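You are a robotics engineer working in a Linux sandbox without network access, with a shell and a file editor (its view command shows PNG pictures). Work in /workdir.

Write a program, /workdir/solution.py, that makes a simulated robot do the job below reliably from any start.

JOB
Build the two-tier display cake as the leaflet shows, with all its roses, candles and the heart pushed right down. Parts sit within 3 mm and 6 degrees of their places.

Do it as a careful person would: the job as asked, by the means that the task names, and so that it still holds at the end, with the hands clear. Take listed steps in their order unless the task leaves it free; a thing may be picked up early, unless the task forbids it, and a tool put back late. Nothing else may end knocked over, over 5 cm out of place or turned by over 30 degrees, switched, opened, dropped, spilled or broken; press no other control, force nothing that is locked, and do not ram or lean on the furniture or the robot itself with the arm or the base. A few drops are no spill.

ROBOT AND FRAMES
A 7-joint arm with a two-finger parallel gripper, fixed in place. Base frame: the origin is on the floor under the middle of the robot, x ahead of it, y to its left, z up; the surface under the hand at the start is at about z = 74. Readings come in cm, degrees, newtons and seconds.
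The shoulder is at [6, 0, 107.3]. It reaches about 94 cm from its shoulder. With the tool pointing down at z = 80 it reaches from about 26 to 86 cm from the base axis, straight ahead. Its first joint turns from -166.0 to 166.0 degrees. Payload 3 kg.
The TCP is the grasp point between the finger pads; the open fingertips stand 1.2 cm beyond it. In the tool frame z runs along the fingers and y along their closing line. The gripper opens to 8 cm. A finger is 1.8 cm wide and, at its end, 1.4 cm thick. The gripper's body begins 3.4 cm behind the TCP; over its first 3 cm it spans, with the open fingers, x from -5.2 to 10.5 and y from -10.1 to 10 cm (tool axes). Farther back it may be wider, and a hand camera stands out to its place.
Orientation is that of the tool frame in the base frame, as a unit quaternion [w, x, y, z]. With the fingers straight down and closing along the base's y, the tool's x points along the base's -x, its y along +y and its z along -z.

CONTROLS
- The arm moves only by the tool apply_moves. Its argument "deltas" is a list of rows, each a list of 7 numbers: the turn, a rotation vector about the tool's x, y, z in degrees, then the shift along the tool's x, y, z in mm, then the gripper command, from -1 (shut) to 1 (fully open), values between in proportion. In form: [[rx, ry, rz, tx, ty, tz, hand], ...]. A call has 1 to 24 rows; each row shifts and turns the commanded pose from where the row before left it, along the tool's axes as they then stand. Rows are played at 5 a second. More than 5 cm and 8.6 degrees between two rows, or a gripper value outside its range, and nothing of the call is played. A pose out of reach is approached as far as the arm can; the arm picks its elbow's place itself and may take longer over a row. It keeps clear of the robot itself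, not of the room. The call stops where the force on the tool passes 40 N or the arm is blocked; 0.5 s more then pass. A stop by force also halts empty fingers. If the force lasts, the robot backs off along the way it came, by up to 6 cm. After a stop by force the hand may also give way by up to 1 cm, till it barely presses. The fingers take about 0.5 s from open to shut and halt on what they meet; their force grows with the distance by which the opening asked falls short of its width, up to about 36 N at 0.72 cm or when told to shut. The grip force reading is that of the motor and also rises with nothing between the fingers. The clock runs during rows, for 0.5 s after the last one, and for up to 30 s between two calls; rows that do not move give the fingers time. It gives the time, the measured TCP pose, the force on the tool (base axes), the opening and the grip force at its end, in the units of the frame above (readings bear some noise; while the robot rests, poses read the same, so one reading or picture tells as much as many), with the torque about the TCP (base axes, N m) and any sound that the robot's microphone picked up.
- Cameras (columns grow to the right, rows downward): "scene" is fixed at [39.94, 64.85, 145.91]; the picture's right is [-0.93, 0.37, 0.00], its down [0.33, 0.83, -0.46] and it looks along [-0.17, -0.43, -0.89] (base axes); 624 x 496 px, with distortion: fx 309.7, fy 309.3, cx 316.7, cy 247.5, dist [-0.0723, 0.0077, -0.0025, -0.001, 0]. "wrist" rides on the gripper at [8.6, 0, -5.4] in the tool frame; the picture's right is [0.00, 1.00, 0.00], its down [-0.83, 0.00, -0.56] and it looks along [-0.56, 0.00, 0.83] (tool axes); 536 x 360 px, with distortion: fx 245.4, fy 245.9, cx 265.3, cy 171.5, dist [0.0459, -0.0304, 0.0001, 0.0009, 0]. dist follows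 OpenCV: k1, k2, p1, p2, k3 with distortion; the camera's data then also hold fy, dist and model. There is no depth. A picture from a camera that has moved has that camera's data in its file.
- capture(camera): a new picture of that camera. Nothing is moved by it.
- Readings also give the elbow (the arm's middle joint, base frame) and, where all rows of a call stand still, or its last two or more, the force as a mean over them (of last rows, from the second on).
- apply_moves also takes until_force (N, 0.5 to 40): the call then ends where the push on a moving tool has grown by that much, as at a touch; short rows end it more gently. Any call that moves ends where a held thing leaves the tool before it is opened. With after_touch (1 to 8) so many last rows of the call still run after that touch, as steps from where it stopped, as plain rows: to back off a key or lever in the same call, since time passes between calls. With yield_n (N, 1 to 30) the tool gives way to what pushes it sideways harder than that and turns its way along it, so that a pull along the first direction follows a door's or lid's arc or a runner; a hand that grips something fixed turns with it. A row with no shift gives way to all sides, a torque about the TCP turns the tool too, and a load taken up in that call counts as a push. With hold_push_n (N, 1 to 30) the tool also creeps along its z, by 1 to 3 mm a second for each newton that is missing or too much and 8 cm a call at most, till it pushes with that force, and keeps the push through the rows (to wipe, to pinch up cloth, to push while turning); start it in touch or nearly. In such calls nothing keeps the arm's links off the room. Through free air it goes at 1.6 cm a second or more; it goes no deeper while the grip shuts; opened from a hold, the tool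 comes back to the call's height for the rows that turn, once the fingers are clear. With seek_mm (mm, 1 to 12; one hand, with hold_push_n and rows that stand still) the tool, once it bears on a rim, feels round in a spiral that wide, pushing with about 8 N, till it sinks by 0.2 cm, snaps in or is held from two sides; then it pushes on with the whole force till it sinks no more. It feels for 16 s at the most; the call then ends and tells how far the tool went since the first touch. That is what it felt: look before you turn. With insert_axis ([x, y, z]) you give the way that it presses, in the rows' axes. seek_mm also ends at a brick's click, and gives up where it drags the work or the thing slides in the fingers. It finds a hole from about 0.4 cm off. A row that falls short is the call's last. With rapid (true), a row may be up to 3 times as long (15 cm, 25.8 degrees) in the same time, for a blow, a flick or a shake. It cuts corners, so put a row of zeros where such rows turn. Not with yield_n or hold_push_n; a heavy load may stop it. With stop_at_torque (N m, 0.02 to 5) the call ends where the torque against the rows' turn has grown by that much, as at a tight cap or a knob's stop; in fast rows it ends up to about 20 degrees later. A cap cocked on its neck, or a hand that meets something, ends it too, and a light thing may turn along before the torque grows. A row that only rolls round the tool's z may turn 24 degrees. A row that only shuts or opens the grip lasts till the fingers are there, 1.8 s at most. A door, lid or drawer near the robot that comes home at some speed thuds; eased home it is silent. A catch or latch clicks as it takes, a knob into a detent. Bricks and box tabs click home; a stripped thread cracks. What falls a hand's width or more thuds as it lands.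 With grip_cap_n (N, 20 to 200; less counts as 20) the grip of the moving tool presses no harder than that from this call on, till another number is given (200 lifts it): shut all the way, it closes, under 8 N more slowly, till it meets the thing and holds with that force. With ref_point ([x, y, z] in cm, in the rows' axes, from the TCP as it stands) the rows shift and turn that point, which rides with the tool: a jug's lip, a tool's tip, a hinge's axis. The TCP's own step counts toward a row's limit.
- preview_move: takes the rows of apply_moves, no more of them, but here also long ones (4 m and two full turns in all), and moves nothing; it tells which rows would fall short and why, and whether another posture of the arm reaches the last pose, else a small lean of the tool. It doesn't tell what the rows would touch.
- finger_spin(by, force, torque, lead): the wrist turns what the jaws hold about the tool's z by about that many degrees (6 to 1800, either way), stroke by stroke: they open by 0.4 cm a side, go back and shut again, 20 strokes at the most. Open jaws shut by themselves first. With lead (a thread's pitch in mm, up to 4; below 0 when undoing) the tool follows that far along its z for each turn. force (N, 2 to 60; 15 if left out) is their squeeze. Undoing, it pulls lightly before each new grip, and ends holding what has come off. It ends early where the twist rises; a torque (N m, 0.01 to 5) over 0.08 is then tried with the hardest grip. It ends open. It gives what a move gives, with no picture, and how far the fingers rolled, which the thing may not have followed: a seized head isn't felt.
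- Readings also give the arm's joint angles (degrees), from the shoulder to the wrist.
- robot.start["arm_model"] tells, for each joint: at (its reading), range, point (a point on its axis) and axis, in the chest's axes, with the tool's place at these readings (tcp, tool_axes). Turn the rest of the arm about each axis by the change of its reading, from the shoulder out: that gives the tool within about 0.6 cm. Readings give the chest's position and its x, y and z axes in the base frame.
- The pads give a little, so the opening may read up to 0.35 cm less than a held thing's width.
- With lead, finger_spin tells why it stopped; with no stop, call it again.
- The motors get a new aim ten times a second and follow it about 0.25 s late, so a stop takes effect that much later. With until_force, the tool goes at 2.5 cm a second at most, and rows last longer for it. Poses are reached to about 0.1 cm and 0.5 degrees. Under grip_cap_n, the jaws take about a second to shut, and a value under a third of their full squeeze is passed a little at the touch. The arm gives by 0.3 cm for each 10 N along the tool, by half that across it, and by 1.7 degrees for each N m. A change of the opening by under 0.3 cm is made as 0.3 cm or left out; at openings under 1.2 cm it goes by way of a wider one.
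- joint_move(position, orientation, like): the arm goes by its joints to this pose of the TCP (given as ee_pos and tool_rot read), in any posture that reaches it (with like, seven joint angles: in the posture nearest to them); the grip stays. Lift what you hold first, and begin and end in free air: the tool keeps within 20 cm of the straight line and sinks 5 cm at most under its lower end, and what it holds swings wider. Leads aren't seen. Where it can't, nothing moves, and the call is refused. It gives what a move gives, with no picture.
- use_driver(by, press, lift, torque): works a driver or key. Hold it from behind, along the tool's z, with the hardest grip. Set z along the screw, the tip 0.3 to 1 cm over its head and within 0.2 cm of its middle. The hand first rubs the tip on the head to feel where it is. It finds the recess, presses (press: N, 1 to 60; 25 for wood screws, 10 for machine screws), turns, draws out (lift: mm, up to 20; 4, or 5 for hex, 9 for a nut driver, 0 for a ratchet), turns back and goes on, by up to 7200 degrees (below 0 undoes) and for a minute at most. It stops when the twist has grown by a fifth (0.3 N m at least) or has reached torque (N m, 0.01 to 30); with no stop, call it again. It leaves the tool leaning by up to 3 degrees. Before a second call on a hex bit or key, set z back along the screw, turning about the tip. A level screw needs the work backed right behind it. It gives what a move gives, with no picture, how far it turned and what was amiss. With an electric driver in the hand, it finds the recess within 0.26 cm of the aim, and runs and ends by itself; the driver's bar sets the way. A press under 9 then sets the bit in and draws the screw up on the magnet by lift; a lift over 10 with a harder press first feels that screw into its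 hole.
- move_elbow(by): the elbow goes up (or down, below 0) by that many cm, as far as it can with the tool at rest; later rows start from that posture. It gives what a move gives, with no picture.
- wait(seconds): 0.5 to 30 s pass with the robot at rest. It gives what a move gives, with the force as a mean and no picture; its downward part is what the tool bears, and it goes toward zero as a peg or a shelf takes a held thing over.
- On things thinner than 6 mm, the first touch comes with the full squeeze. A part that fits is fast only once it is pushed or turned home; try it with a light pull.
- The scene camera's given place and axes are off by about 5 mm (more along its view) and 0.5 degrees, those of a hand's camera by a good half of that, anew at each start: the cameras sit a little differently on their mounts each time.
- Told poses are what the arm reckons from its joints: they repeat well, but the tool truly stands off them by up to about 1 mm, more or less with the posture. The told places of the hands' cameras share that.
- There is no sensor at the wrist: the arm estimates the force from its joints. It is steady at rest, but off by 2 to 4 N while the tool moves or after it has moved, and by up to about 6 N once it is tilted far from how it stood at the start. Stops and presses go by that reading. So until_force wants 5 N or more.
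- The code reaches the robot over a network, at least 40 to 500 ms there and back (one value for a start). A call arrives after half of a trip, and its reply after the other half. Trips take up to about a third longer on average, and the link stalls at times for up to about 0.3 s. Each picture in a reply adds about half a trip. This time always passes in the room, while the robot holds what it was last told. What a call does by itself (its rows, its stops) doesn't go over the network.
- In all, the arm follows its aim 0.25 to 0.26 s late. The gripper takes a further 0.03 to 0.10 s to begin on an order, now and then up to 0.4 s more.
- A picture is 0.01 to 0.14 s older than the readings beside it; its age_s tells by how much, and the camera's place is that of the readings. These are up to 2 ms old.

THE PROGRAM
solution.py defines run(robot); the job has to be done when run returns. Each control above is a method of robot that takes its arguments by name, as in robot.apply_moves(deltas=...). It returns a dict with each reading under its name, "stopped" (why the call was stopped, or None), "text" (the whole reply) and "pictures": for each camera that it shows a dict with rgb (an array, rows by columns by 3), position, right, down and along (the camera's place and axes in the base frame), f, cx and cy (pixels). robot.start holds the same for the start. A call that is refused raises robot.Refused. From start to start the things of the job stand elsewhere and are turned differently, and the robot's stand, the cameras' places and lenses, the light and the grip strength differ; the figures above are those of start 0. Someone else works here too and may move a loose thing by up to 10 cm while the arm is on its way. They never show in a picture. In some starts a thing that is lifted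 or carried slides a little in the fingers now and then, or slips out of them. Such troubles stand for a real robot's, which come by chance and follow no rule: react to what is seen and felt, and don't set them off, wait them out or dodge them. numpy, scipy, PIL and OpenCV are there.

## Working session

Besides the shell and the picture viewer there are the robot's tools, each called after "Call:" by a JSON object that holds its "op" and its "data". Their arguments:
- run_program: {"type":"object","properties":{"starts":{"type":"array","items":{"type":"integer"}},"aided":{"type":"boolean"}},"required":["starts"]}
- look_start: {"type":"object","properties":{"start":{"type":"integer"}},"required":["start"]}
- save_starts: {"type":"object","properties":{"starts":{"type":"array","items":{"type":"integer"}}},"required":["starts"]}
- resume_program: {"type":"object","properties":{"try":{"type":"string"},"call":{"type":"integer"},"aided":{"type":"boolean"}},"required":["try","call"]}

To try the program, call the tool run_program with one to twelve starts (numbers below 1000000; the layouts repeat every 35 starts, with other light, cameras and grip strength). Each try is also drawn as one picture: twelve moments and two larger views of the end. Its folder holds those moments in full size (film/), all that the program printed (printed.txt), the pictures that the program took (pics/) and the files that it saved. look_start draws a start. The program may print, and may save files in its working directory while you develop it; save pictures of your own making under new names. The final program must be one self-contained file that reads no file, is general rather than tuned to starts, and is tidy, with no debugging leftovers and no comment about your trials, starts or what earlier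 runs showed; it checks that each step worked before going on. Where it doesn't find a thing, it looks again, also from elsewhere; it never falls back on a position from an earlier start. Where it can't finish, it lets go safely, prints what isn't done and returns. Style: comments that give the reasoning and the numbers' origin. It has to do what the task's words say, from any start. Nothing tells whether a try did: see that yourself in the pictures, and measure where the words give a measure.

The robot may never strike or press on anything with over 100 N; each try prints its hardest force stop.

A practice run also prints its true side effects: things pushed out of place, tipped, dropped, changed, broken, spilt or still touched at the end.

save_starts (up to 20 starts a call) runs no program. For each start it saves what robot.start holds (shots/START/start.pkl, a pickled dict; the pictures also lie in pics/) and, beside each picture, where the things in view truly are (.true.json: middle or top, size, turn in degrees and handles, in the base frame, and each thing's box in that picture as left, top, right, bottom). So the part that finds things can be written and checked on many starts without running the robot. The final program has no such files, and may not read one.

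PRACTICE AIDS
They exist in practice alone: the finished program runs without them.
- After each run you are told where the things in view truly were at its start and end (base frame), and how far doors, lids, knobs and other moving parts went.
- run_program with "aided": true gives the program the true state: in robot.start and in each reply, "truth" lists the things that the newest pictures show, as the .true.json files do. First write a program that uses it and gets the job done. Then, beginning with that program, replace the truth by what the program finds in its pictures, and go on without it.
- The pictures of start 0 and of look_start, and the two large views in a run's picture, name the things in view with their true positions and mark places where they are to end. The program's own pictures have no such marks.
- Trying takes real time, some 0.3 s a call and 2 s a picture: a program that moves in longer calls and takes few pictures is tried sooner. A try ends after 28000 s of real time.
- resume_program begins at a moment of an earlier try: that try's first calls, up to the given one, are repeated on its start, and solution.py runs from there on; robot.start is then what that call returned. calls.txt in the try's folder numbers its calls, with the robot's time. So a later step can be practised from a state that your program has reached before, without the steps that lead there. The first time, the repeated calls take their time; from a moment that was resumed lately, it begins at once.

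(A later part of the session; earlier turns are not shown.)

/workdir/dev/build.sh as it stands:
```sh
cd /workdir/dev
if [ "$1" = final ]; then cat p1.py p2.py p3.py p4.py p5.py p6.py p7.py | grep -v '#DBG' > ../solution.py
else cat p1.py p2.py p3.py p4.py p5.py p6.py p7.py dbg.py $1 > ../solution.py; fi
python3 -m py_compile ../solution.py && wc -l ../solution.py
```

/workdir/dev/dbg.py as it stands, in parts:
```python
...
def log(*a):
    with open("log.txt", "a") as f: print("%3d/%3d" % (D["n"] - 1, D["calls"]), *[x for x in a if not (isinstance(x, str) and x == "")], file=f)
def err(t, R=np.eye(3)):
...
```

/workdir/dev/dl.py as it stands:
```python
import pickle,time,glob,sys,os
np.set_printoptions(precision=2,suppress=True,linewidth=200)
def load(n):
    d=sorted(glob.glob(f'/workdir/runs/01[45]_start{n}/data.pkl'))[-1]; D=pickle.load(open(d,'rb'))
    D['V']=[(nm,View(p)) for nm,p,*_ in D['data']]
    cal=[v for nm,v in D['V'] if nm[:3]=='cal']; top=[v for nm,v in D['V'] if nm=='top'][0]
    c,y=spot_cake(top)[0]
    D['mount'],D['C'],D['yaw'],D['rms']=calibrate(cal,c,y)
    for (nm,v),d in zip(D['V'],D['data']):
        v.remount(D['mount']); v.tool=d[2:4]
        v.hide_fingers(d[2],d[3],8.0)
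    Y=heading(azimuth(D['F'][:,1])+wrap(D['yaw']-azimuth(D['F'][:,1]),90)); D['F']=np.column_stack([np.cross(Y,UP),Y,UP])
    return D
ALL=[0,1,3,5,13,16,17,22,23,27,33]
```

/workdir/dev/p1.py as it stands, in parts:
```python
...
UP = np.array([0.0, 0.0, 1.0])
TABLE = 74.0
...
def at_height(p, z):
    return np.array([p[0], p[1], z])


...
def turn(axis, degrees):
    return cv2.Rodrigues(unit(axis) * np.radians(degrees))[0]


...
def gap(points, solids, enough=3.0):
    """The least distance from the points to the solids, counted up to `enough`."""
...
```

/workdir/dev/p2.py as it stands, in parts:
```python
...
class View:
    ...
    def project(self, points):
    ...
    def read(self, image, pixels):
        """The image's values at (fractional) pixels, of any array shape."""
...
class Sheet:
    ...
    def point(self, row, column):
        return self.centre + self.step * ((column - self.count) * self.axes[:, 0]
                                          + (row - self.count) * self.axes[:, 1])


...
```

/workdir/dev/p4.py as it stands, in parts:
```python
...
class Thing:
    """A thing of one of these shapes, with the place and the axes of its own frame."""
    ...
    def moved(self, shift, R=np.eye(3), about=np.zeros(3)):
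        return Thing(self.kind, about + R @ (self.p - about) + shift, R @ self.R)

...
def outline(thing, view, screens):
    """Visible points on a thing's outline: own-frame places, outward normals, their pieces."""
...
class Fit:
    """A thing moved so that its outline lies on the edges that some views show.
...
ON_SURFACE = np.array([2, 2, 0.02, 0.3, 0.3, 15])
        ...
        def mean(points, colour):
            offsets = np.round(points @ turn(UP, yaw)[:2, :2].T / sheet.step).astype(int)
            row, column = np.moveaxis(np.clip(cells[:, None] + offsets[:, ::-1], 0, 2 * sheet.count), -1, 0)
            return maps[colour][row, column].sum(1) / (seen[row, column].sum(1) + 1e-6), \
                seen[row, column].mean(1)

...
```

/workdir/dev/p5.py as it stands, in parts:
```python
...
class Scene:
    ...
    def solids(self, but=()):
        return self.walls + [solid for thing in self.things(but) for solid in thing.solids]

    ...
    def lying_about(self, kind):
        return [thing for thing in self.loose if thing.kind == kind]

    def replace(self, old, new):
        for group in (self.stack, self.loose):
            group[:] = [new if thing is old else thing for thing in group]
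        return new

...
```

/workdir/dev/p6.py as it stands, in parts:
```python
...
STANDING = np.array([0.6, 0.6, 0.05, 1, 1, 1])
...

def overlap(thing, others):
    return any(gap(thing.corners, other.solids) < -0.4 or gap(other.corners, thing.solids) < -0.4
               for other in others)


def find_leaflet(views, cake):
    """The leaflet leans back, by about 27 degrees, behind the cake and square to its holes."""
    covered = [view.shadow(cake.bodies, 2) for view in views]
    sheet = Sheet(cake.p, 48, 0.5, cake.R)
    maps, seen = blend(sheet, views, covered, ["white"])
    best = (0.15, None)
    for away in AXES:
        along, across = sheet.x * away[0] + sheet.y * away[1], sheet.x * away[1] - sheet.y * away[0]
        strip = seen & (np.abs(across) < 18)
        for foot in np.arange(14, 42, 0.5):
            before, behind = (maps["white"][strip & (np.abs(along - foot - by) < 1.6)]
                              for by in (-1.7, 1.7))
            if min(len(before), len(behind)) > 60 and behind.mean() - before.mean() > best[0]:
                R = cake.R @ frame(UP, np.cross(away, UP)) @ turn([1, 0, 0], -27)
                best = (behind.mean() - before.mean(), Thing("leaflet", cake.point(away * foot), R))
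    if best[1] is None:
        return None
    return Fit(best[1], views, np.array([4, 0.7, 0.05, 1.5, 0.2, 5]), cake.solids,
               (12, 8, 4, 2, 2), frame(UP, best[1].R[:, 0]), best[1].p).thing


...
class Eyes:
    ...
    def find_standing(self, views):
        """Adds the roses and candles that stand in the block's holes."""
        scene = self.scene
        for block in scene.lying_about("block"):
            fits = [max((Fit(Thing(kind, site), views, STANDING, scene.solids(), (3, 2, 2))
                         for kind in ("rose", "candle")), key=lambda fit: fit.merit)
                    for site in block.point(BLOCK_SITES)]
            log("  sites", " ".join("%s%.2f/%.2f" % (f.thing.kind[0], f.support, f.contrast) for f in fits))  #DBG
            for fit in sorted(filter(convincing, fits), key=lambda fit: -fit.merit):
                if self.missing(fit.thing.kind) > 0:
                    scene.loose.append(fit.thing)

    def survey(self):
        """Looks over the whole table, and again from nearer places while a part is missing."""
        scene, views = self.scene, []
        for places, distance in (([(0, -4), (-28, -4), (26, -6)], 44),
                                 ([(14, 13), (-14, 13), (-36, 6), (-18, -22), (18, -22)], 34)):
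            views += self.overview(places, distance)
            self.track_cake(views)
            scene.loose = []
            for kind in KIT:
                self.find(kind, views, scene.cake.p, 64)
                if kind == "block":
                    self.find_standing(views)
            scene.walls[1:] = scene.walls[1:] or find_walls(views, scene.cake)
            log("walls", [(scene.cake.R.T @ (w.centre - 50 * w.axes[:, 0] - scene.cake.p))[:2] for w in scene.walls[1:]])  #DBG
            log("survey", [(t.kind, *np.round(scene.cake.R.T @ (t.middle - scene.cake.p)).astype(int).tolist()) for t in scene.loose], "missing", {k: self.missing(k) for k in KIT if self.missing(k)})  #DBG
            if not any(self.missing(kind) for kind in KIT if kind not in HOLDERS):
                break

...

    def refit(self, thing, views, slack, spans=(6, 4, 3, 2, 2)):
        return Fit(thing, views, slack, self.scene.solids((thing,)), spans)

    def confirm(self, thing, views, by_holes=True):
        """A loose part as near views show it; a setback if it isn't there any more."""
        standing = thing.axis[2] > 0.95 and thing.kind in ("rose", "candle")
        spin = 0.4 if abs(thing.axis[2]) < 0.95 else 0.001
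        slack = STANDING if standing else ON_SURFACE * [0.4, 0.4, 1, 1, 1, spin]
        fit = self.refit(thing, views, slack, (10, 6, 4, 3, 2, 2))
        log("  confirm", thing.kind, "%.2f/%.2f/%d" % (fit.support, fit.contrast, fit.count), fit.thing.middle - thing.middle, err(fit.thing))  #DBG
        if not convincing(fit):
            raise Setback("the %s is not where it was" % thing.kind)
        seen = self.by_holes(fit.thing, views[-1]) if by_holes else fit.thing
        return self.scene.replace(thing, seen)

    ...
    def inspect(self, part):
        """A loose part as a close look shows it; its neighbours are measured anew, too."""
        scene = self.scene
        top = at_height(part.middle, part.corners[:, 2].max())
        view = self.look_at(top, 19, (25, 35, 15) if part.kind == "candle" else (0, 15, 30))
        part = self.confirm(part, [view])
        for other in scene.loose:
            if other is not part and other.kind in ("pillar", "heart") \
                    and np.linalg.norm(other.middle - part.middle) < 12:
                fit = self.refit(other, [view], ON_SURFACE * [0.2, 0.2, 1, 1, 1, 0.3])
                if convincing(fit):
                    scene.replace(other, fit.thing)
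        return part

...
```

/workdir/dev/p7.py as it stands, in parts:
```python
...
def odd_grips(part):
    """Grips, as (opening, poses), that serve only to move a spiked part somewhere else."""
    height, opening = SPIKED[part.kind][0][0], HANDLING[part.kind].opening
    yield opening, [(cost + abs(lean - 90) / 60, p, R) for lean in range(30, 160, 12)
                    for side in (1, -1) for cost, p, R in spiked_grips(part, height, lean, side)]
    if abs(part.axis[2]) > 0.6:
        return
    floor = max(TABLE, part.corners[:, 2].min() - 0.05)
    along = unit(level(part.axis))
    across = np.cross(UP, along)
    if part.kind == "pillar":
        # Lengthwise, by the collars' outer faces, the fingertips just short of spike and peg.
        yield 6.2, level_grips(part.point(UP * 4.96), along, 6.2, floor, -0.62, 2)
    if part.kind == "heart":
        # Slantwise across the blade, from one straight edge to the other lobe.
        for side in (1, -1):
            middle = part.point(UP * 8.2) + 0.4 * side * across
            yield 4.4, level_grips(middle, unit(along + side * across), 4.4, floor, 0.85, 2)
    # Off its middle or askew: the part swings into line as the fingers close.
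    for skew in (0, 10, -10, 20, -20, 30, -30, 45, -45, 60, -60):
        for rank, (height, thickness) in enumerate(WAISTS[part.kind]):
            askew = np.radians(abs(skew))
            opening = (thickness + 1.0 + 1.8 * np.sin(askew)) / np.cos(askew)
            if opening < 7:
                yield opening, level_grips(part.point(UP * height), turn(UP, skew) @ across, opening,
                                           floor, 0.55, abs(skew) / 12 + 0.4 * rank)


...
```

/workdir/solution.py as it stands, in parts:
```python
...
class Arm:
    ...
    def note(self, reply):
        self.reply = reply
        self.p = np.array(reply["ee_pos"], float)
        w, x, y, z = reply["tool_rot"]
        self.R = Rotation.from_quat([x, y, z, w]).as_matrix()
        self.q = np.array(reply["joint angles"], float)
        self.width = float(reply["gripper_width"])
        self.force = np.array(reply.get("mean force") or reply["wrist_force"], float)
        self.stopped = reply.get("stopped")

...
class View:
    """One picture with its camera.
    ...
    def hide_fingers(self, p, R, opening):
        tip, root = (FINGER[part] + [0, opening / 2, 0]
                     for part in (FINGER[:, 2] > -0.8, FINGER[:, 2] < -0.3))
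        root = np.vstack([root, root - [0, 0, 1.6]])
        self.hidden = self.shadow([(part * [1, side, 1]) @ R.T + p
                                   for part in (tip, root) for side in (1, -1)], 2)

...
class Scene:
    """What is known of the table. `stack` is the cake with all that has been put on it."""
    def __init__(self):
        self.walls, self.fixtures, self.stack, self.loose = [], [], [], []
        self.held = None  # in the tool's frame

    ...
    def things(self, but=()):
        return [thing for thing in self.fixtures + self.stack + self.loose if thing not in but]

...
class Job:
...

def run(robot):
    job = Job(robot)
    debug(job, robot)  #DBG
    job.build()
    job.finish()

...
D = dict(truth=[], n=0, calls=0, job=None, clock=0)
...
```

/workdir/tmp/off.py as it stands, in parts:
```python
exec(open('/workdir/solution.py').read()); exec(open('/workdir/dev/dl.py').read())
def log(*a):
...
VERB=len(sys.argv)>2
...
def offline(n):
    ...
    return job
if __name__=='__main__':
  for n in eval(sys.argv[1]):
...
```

```bash
cd /workdir; cat > tmp/drw.py <<'E'
def draw(v,things,screens=(),k=2):
    im=cv2.resize(v.rgb,None,fx=k,fy=k,interpolation=cv2.INTER_CUBIC).clip(0,255).astype(np.uint8).copy()
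    for t in things:
        pl,n,_=outline(t,v,screens)
        for u in v.project(t.point(pl)): cv2.circle(im,tuple(np.round((u+.5)*k-.5).astype(int).tolist()),1 if k>2 else 0,(0,255,0),-1)
    return im
def crop(v,things,at,half=50,k=3):
    im=np.pad(draw(v,things,k=k),((half*k,)*2,(half*k,)*2,(0,0))); u=np.clip(v.project(at),0,v.size-1).astype(int)*k
    return im[u[1]:u[1]+2*half*k,u[0]:u[0]+2*half*k]
def save(ims,nc=4):
    ims=list(ims)+[ims[0]*0]*(-len(ims)%nc); cv2.imwrite('/workdir/tmp/a.png',np.vstack([np.hstack(ims[i:i+nc]) for i in range(0,len(ims),nc)])[...,::-1])
E
cat > tmp/t.py <<'E'
__name__='x'
exec(open('/workdir/tmp/off.py').read()); exec(open('/workdir/tmp/drw.py').read()); VERB=0; ims=[]
for n in (1,27):
    job=offline(n); sc=job.scene; c=sc.cake; V=[v for nm,v in load(n)['V'] if nm[:2]=='o_']
    print([(t.kind,(c.R.T@(t.middle-c.p)).round(),err(t)) for t in sc.loose if t.kind in('pillar','heart','tier')])
    b=sc.lying_about('block')[0]; ims+=[crop(v,sc.loose,b.middle,65) for v in (V[0],V[2])]
save(ims)
E
rm -f tmp/a.png; python3 tmp/t.py 1 | sed 's/array//g' | cut -c1-500
```

```text
1 leaf [ 0.1  20.59  0.01] 29.2 -0.1 walls [([-58.,   0.])]
   missing {'riser': 1, 'rose': 1} worst 1.55 8.8s
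[('tier', ([-17.,  10.,   3.]), 'e[-0.25 -0.33  0.04] t0/0 y-4.3'), ('pillar', ([ -2., -22.,   1.]), 'e[-0.12  0.14 -0.01] t90/90 y-0.5'), ('pillar', ([-17., -20.,   1.]), 'e[-0.22 -0.08  0.01] t90/90 y-0.4'), ('pillar', ([-6., 17.,  1.]), 'e[-0.35 -0.25  0.  ] t90/90 y-0.1'), ('pillar', ([ 3., 14.,  1.]), 'e[-1.11  1.08  0.  ] t90/90 y179.5'), ('heart', ([ 23., -19.,   1.]), 'e[-0.37 -0.06 -0.02] t93/93 y0.3')]
27 leaf [-0.05 20.66  0.01] 28.5 -0.1 walls [([-58.,  -0.])]
   missing {'riser': 1, 'rose': 1} worst 1.47 8.6s
[('tier', ([-17.,  13.,   3.]), 'e[-0.02 -0.27  0.05] t0/0 y-44.3'), ('pillar', ([-18.,  -1.,   1.]), 'e[ 0.   -0.17 -0.  ] t90/90 y-0.5'), ('pillar', ([-21., -19.,   1.]), 'e[-0.05 -0.22 -0.  ] t90/90 y-0.4'), ('pillar', ([  2., -24.,   1.]), 'e[-0.   -0.12 -0.  ] t90/90 y-0.8'), ('pillar', ([-20.,  -0.,   1.]), 'e[-0.65  1.32 -0.  ] t90/90 y179.7'), ('heart', ([40., -8.,  1.]), 'e[-0.08 -0.18 -0.02] t93/93 y-0.0')]
```

View /workdir/tmp/a.png

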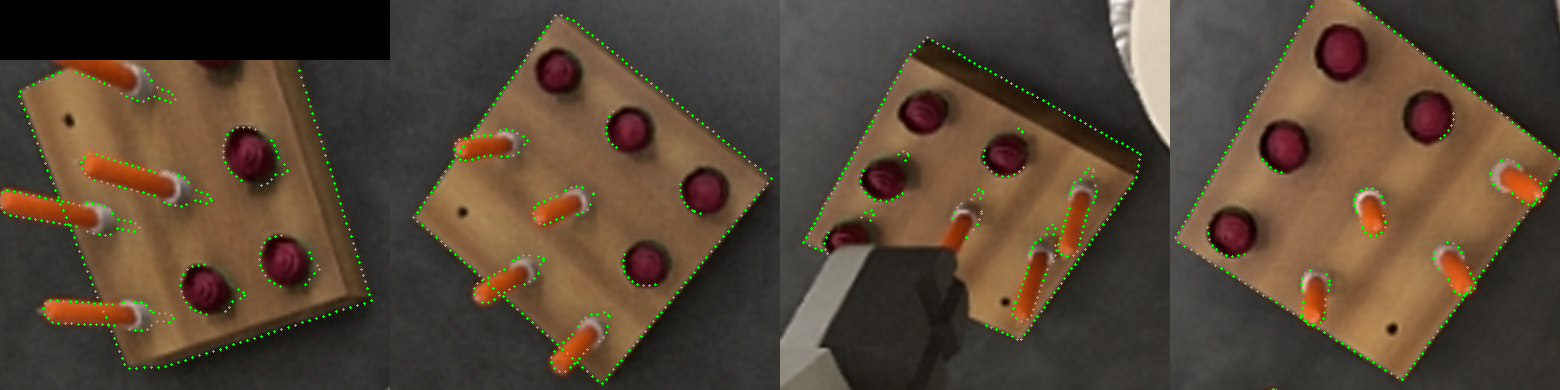

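```bash
cd /workdir; python3 - <<'E'
s=open('dev/p6.py').read()
a=s.index('def overlap'); b=s.index('def find_leaflet')
s=s[:a]+'''def overlap(thing, others):
    """Whether a thing would take up the same space as another."""
    def within(a, b):
        return gap(np.array([body.mean(0) for body in a.bodies]), b.solids) < -0.1

    return any(within(thing, other) or within(other, thing) for other in others)


'''+s[b:]
s=s.replace("Fit(Thing(kind, site), views, STANDING, scene.solids(), (3, 2, 2))","Fit(Thing(kind, site), views, STANDING, scene.solids())")
s=s.replace('''                if kind == "block":
                    self.find_standing(views)
''','''                if kind == "block":
                    self.find_standing(views)
                if kind == "plate":
                    # Its riser is hidden under it.
                    scene.loose += [Thing("riser", at_height(plate.p, TABLE))
                                    for plate in scene.lying_about(kind) if plate.p[2] > TABLE + 2]
''')
s=s.replace('''        part = self.confirm(part, [view])
''','''        if part.kind == "pillar":
            # End for end, a pillar looks much the same from afar: its collars change places.
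            turned = part.moved(0, turn(UP, 180), part.point(UP * 4.96))
            fits = [self.refit(guess, [view], ON_SURFACE * 0.4, but=part) for guess in (part, turned)]
            part = scene.replace(part, max(fits, key=lambda fit: fit.merit).thing)
            log("  ends", ["%.2f" % f.merit for f in fits])  #DBG
        part = self.confirm(part, [view])
''').replace('''    def refit(self, thing, views, slack, spans=(6, 4, 3, 2, 2)):
        return Fit(thing, views, slack, self.scene.solids((thing,)), spans)
''','''    def refit(self, thing, views, slack, but=None):
        return Fit(thing, views, slack, self.scene.solids((thing, but)), (10, 6, 4, 3, 2, 2))
''').replace("self.refit(thing, views, slack, (10, 6, 4, 3, 2, 2))","self.refit(thing, views, slack)")
open('dev/p6.py','w').write(s)
E
bash dev/build.sh; cat > tmp/lg.sh <<'E'
d=$(ls -d /workdir/runs/*_start$1/ | tail -1); echo $d; sed 's/array//g; s/  */ /g; s/\[ /[/g; s/ \]/]/g; s/-0\./-./g; s/\([ [/]\)0\./\1./g' $d/log.txt | cut -c1-${W:-200}
E
```

```text
2077 ../solution.py
```

Call:
{"op": "run_program", "data": {"starts": [2], "aided": true}}

```text
start 2: the program ran to its end; ended at 831 s after 424 calls; force stops 0; side effects: none; picture: runs/027_start2/film.png
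truly, at the start (base frame, cm): cake pillar middle [53.3, 34.3, 75.1], turned -118.0 degrees; sugar rose middle [65.3, -25.7, 76.7], turned -101.0 degrees; cake pillar middle [35.3, 21.2, 75.1], turned -86.0 degrees; sugar rose middle [64.3, -30.8, 76.7], turned -101.0 degrees; cake pillar middle [35.2, 0.6, 75.1], turned -142.0 degrees; sugar rose middle [63.2, -35.9, 76.7], turned -101.0 degrees; cake pillar middle [44.7, 24.7, 75.1], turned -41.0 degrees; sugar rose middle [70.4, -26.8, 76.7], turned -101.0 degrees; separator plate middle [70.0, 25.0, 77.6], turned -46.0 degrees; top tier middle [75.3, 8.8, 76.7], turned -90.0 degrees; heart topper middle [46.5, -22.2, 74.6], turned -106.0 degrees; cake candle middle [69.4, -31.9, 78.9], turned -101.0 degrees; cake candle middle [68.3, -36.9, 78.9], turned -101.0 degrees; cake candle middle [75.5, -27.8, 78.9], turned -101.0 degrees; cake candle middle [74.5, -32.9, 78.9], turned -101.0 degrees; display cake middle [63.6, -8.0, 78.1], turned -90.0 degrees
truly, at the end (base frame, cm): cake pillar middle [68.0, -12.4, 83.9], turned -141.0 degrees; sugar rose middle [63.6, -15.8, 81.9], turned -61.0 degrees; cake pillar middle [68.0, -3.6, 83.9], turned -89.0 degrees; sugar rose middle [63.7, -0.2, 81.9], turned 139.0 degrees; cake pillar middle [59.2, -12.4, 83.9], turned 179.0 degrees; sugar rose middle [55.8, -8.0, 81.9], turned 69.0 degrees; cake pillar middle [59.2, -3.6, 83.9], turned 29.0 degrees; separator plate middle [63.7, -7.9, 87.8], turned 0.0 degrees; top tier middle [75.3, 8.8, 76.7], turned -90.0 degrees; heart topper middle [46.5, -22.2, 74.6], turned -106.0 degrees; cake candle middle [69.4, -31.8, 78.9], turned -101.0 degrees; cake candle middle [68.3, -36.9, 78.9], turned -101.0 degrees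; cake candle middle [75.5, -27.8, 78.9], turned -101.0 degrees; cake candle middle [74.5, -32.9, 78.9], turned -101.0 degrees; display cake middle [63.6, -8.0, 78.1], turned -90.0 degrees; pillar block middle [54.6, 16.5, 75.5], turned -90.0 degrees
Trying again: the pillar does not go in.
Trying again: the tier is not where it was.
Trying again: the tier is not where it was.
Trying again: the tier is not where it was.
Trying again: the tier is not where it was.
Trying again: the tier is not where it was.
Trying again: the tier is not where it was.
Trying again: the tier is not where it was.
Trying again: the tier is not where it was.
Trying again: the tier is not where it was.
Trying again: the tier is not where it was.
Not in place: 1 of 1 tier, 1 of 1 heart, 4 of 4 candle.
```

```bash
cd /workdir; bash tmp/lg.sh 2 | grep -v ' cake \| riser \| bar \| block ' | head -120
```

```text
/workdir/runs/027_start2/
 6/ 14 cal [.15 -.04 .66] [63.56 -8.03 82.2] -89.91341828438073 .256269575308156 gains [.87 .88 .86] leaflet (([.22, 20.73, .]), 28.780572451169355)
 9/ 21 tier .98/.78 .96/.78 .45/-.01 .21/.06 .19/.05 .37/.06
 9/ 21 plate 1.00/.84 .30/.07 .34/.05 .38/.09 .31/.06 .34/.04
 9/ 21 sites r0.42/.00 c0.88/.60 r0.97/.38 c0.94/.50 c0.83/.64 r1.00/.52 c0.92/.56 r0.85/.49 r1.00/.61
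 9/ 21 pillar .92/.61 .98/.59 .96/.65 1.00/.68 .79/.47 .69/.46 .77/.43 .79/.53 .49/.31 .53/.29 .70/.41 .56/.31 .54/.24 .53/.24 .48/.21
 9/ 21 heart .90/.58 .33/.20 .30/.18 .36/.13 .25/.10 .43/.15
 9/ 21 walls [([-58., .])]
 9/ 21 survey [('tier', -17, 12, 3), ('plate', -33, 6, 4), ('riser', -33, 6, 2), ('block', 24, 6, 1), ('rose', 18, 2, 3), ('rose', 23, 1, 3), ('candle', 20, 12, 5), ('candle', 29, 5, 5), ('candle', 24
 9/ 21 fetch rose [.33 .32 .37 .32]
 10/ 23 confirm rose 1.00/.65/53 [-.01 .05 .] e[-.04 .08 -.01] t0/0
 10/ 23 pick cost .0 lean 14 tilt 14 camz .24
 11/ 26 confirm rose .97/.44/65 [-.01 -.05 .] e[-.05 .04 -.01] t0/0
 11/ 31 grip w 2.40 [.01 -.03 .06] [1.33 -.63 .38]
 12/ 36 stack 7 [-. .04] turn .08 res .02
 13/ 40 in hand kept .89 wide .89 px .6 tip [-.02 -.01 .01] ang .3 | was e[.03 .02 .03] t0/0 fit e[.02 .01 .04] t0/0
 13/ 40 place cost .0
 13/ 45 lowered [. .] True high -.01 [-1. -.5 .] w 2.40
 14/ 48 seated .98/.65/64 [. -.01 .05] tilt .6 | seat e[-.03 .04 -.] t0/0
 14/ 48 fetch rose [.31 .32 .37]
 15/ 50 confirm rose 1.00/.74/53 [-.05 .01 .] e[-.05 -.03 -.02] t0/0
 15/ 50 pick cost .0 lean 14 tilt 14 camz .24
 16/ 55 confirm rose .97/.52/66 [-.01 -.03 -.] e[-.06 -.06 -.02] t0/0
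 16/ 61 grip w 2.37 [.02 -.02 .5] [-.06 -1.24 .21]
 17/ 66 stack 6 [-.04 -.11] turn -.09 res .03
 18/ 68 in hand kept .83 wide .70 px 1.0 tip [.12 -.01 -.05] ang .4 | was e[-.01 .02 -.01] t0/0 fit e[.1 .01 -.06] t1/0
 18/ 68 place cost .0
 18/ 73 lowered [-. .] True high -.02 [.2 2. 1.7] w 2.37
 19/ 76 seated 1.00/.43/64 [.02 .05 -.03] tilt .4 | seat e[-.07 -.11 -.] t0/0
 19/ 76 fetch rose [.32 .37]
 20/ 78 confirm rose 1.00/.71/53 [-.05 .07 -.] e[-.06 .03 -.] t0/0
 20/ 78 pick cost .0 lean 14 tilt 14 camz .24
 21/ 81 confirm rose .98/.49/66 [.02 -.08 -.] e[-.04 -.05 -.] t0/0
 21/ 86 grip w 2.40 [-.02 -.05 .03] [-.69 -.53 .6]
 22/ 90 stack 5 [.06 .01] turn -.12 res .01
 23/ 92 in hand kept .86 wide .86 px 1.9 tip [.05 .04 -.05] ang .9 | was e[.01 -.01 .05] t0/1 fit e[.03 .01 -.01] t1/1
 23/ 92 place cost .0
 23/ 97 lowered [. .] True high -.00 [.4 -.8 1.3] w 2.40
 24/100 seated .97/.69/65 [. .03 .06] tilt .7 | seat e[-.02 -.07 -.] t0/0
 24/100 fetch rose [.11]
 25/102 confirm rose 1.00/.74/54 [-.09 .07 -.] e[-. -.04 .01] t0/0
 25/102 pick cost .1 lean 0 tilt 0 camz -.00
 26/106 confirm rose .86/.49/69 [.09 -.01 -.] e[.08 -.05 .01] t1/0
 26/111 grip w 2.43 [.1 .02 -.08] [-.78 1.18 1.68]
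 27/115 stack 4 [-.02 .06] turn .09 res .02
 28/117 in hand kept .74 wide .82 px 11.3 tip [-1.03 -. .25] ang 11.0 | was e[.11 -.01 -.04] t0/0 fit e[-.52 -.01 .25] t11/0
 28/117 place cost .0
 28/122 lowered [. .] True high .03 [-1.7 1.1 2.1] w 2.43
 29/125 seated .97/.49/67 [.02 .03 -.] tilt 1.1 | seat e[-.06 -.03 .] t0/0
 29/125 fetch pillar [1.9 .91 1.09 1.13]
 30/127 ends ['0.67', '0.23']
 30/127 confirm pillar 1.00/.67/130 [. . -.] e[.01 -.05 -.01] t90/90 y0.0
 30/127 pick cost .9 lean 50 tilt 40 camz .64
 31/131 confirm pillar 1.00/.60/177 [-.02 .07 -.] e[-.02 .02 -.01] t90/90 y0.0
 31/136 grip w 1.59 [.03 -. .03] [-.16 1.98 1.21]
 32/141 stack 4 [. -.04] turn .02 res .01
 33/143 in hand kept .93 wide .97 px 6.3 tip [-.01 . .04] ang 2.5 | was e[.07 .05 .04] t0/0 fit e[.17 .06 -.06] t3/0
 33/143 place cost .0
 33/145 lowered [-. .] True high 1.83 [.5 -2.3 -.2] w 1.59
 33/148 lowered [-.19 .23] True high 1.39 [.1 -2.3 -2.2] w 1.59
 33/153 lowered [.19 -.23] True high 2.23 [-.5 -1.4 .8] w 1.59
 33/158 lowered [-.23 -.19] True high 2.24 [-.8 -1.3 -1.1] w 1.59
 33/163 lowered [.23 .19] True high 2.22 [-1. -2.4 .4] w 1.59
 33/168 lowered [-.38 .46] True high 2.38 [.2 -.6 .6] w 1.59
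 33/173 lowered [.38 -.46] True high 2.38 [.5 -1.2 -1.1] w 1.59
 33/178 lowered [-.42 .04] True high 2.25 [1.1 -1.3 -.4] w 1.59
 33/183 lowered [-.04 -.42] True high 2.39 [1. .1 .2] w 1.59
 33/188 lowered [.04 .42] True high 2.37 [-.7 -1.1 .3] w 1.59
 33/193 lowered [.42 -.04] True high 2.38 [.2 -2.4 .2] w 1.59
 33/194 SETBACK the pillar does not go in
 34/197 stack 4 [. .02] turn -.01 res .01
 35/199 in hand kept .97 wide .98 px 2.4 tip [.17 -. -.12] ang .6 | was e[.09 .05 .07] t0/1 fit e[.23 .03 -.02] t1/1
 35/199 place cost .0
 35/203 lowered [-. .] True high 1.62 [-3.7 .6 -.8] w 1.59
 35/209 lowered [-.19 .23] True high .02 [-.3 -2. -1.8] w 1.59
 36/212 seated .83/-.18/198 [. .01 -.09] tilt .0 | seat e[-.05 -.03 .] t0/0
 36/212 fetch pillar [1.88 1.79 1.81]
 37/216 ends ['0.77', '0.24']
 37/216 confirm pillar 1.00/.77/126 [-. -. -.] e[.04 -.01 -.] t90/90 y0.4
 37/216 pick cost 1.5 lean 42 tilt 48 camz .74
 38/219 confirm pillar 1.00/.56/181 [-.05 . -.] e[-.02 -.01 -.01] t90/90 y0.3
 38/224 grip w 1.59 [.05 -. .02] [.03 -.97 2.35]
 39/229 stack 6 [.05 .01] turn -.09 res .06
 40/233 in hand kept .88 wide .95 px 6.3 tip [-.01 -.04 .08] ang 1.3 | was e[.03 .02 .09] t0/0 fit e[-.04 .02 .23] t1/0
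 40/233 place cost .0
 40/238 lowered [-. .] True high -.02 [-.7 1.2 -2.] w 1.59
 41/241 seated .96/-.00/180 [.01 -.01 -.06] tilt .3 | seat e[.01 -.04 .] t0/0
 41/241 fetch pillar [1.93 1.22]
 42/244 ends ['0.76', '0.23']
 42/244 confirm pillar 1.00/.76/127 [. . -.] e[.08 -.08 .] t90/90 y0.6
 42/244 pick cost 1.1 lean 50 tilt 40 camz .64
 43/247 confirm pillar 1.00/.70/178 [-.01 .04 -.] e[.07 -.04 -.] t90/90 y0.5
 43/252 grip w 1.59 [.03 .05 -.01] [-1.29 .55 1.5]
 44/256 stack 4 [-.01 .02] turn .11 res .03
 45/260 in hand kept .88 wide .88 px 1.5 tip [-.09 .03 .05] ang .6 | was e[.11 .07 .11] t0/0 fit e[.05 .09 .12] t1/0
 45/260 place cost .1
 45/265 lowered [-. .] True high -.08 [-1.8 -.7 1.9] w 1.59
 46/268 seated .83/-.06/195 [-.03 -.03 -.08] tilt .4 | seat e[.01 -.01 .] t0/0
 46/268 fetch pillar [2.21]
 47/272 ends ['0.71', '0.21']
 47/272 confirm pillar 1.00/.71/128 [-. -. -.] e[.08 .05 -.] t90/90 y0.1
 47/272 pick cost 1.0 lean 64 tilt 26 camz -.44
 48/276 confirm pillar .99/.53/120 [-.06 -.01 .] e[.03 .04 -.] t90/90 y0.3
 48/281 grip w 1.59 [.02 .05 -.08] [-.55 -.9 1.36]
 49/287 stack 5 [.01 -.03] turn -.01 res .03
 50/291 in hand kept .88 wide .89 px .9 tip [-.01 -.04 -.03] ang .2 | was e[-.05 .01 -.03] t0/0 fit e[-.06 -.02 -.06] t0/0
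 50/291 place cost .4
 50/295 lowered [. .] True high 1.16 [-.2 2.6 1.8] w 1.59
 51/298 seated .97/.03/64 [-.01 .01 .] tilt .4 | seat e[.02 .05 .] t0/0
 51/298 fetch plate [1.25]
 52/301 confirm plate 1.00/.84/160 [.07 .03 .] e[.03 -.03 -.] t0/0 y44.8
 52/301 holes 4 [-. -.] yaw 44.6 rms .30
 53/303 stack 4 [. .01] turn -.02 res .05
 53/303 pick cost 1.2 lean 0 tilt 0 camz -.00
 54/306 confirm plate 1.00/.73/150 [-.02 .05 .] e[. .03 -.] t0/0 y0.6
 54/312 grip w .33 [.04 .01 -.06] [-1.07 -.64 -.56]
 55/315 in hand 1.00/95 [-.03 .01 -.1] ang .9 | was e[-.03 .01 .1] t0/1 y0.6 fit e[-.06 .01 -.] t1/1 y0.9
 56/318 in hand .86/97 [.02 -.04 -.04] ang .6 | was e[-.05 -.02 .1] t0/1 y0.4 fit e[-.04 -.07 .06] t1/1 y-.0
 56/318 place cost .0
 56/322 lowered [. .] True high -.03 [-2.7 -.1 .3] w .33
```

```bash
cd /workdir; bash tmp/lg.sh 2 | sed -n '/^ 56\/322/,$p' | head -8; cat > tmp/vw.py <<'E'
import glob,sys
exec(open('/workdir/solution.py').read().replace('def run(robot)','def run_(robot)')); exec(open('/workdir/tmp/drw.py').read())
def log(*a): print(*a)
def views(run):
    d=sorted(glob.glob('/workdir/runs/*%s/views.pkl'%run))[-1]; f=open(d,'rb'); out=[]
    while True:
        try: r=pickle.load(f)
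        except EOFError: return out
        v=View(r['pic'],r['mount'],r['gains']); v.hide_fingers(r['p'],r['R'],r['w']); v.r=r; sc=Scene()
        for g in ('fixtures','stack','loose'): setattr(sc,g,[Thing(*t) for t in r[g]])
        for w in r['walls']:
            o=(Box if 'axes' in w else Can).__new__(Box if 'axes' in w else Can); o.__dict__=w; sc.walls.append(o)
        sc.held=Thing(*r['held'][0]) if r['held'] else None; v.sc=sc; v.held=[sc.held.moved(r['p'],r['R'])] if sc.held else []; out.append(v)
class RB:
    start=dict(ee_pos=[40,26,111.5],tool_rot=[0,0,1,0],gripper_width=8,wrist_force=[0,0,0]); start['joint angles']=[37,-22,0,135,0,67,37]; Refused=KeyError
def job_at(v):
    j=Job(RB); j.scene.__dict__=v.sc.__dict__; a=j.arm; r=v.r; a.p,a.R,a.q,a.width=r['p'],r['R'],r['q'],r['w']; D['truth']=r['truth']; return j
if __name__=='__main__':
    V=views(sys.argv[1]); ims=[]; k=float(sys.argv[3]) if len(sys.argv)>3 else 1
    for i in eval(sys.argv[2]):
        v=V[i]; im=draw(v,v.sc.things()+v.held,v.sc.solids() if 0 else (),k=int(np.ceil(k))); im=cv2.resize(im,(int(536*k),int(360*k)),interpolation=cv2.INTER_AREA); cv2.putText(im,str(i),(5,20),0,.6,(255,255,0),2); ims.append(im)
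    save(ims,min(len(ims),int(sys.argv[4]) if len(sys.argv)>4 else 3))
E
rm -f tmp/a.png; python3 tmp/vw.py start2 "[33,57,58]"
```

```text
 56/322 lowered [. .] True high -.03 [-2.7 -.1 .3] w .33
 57/325 seated .94/.43/149 [. .06 .01] tilt .1 | seat e[-.08 -.13 .03] t0/0 y0.0
 57/325 fetch tier [.28]
 58/328 confirm tier .56/.56/160 [.13 .04 -.] e[.02 -.05 .04] t0/0 y2.5
 58/328 SETBACK the tier is not where it was
 61/336 cake .79/.53/421 [-.08 .01 .]
 61/336 tier .91/.72 .93/.72 .92/.72 .21/.02 .25/-.00 .33/-.03
 61/336 block .94/.88 .57/.40 .27/.12 .28/.19 .18/.09 .25/.16
```

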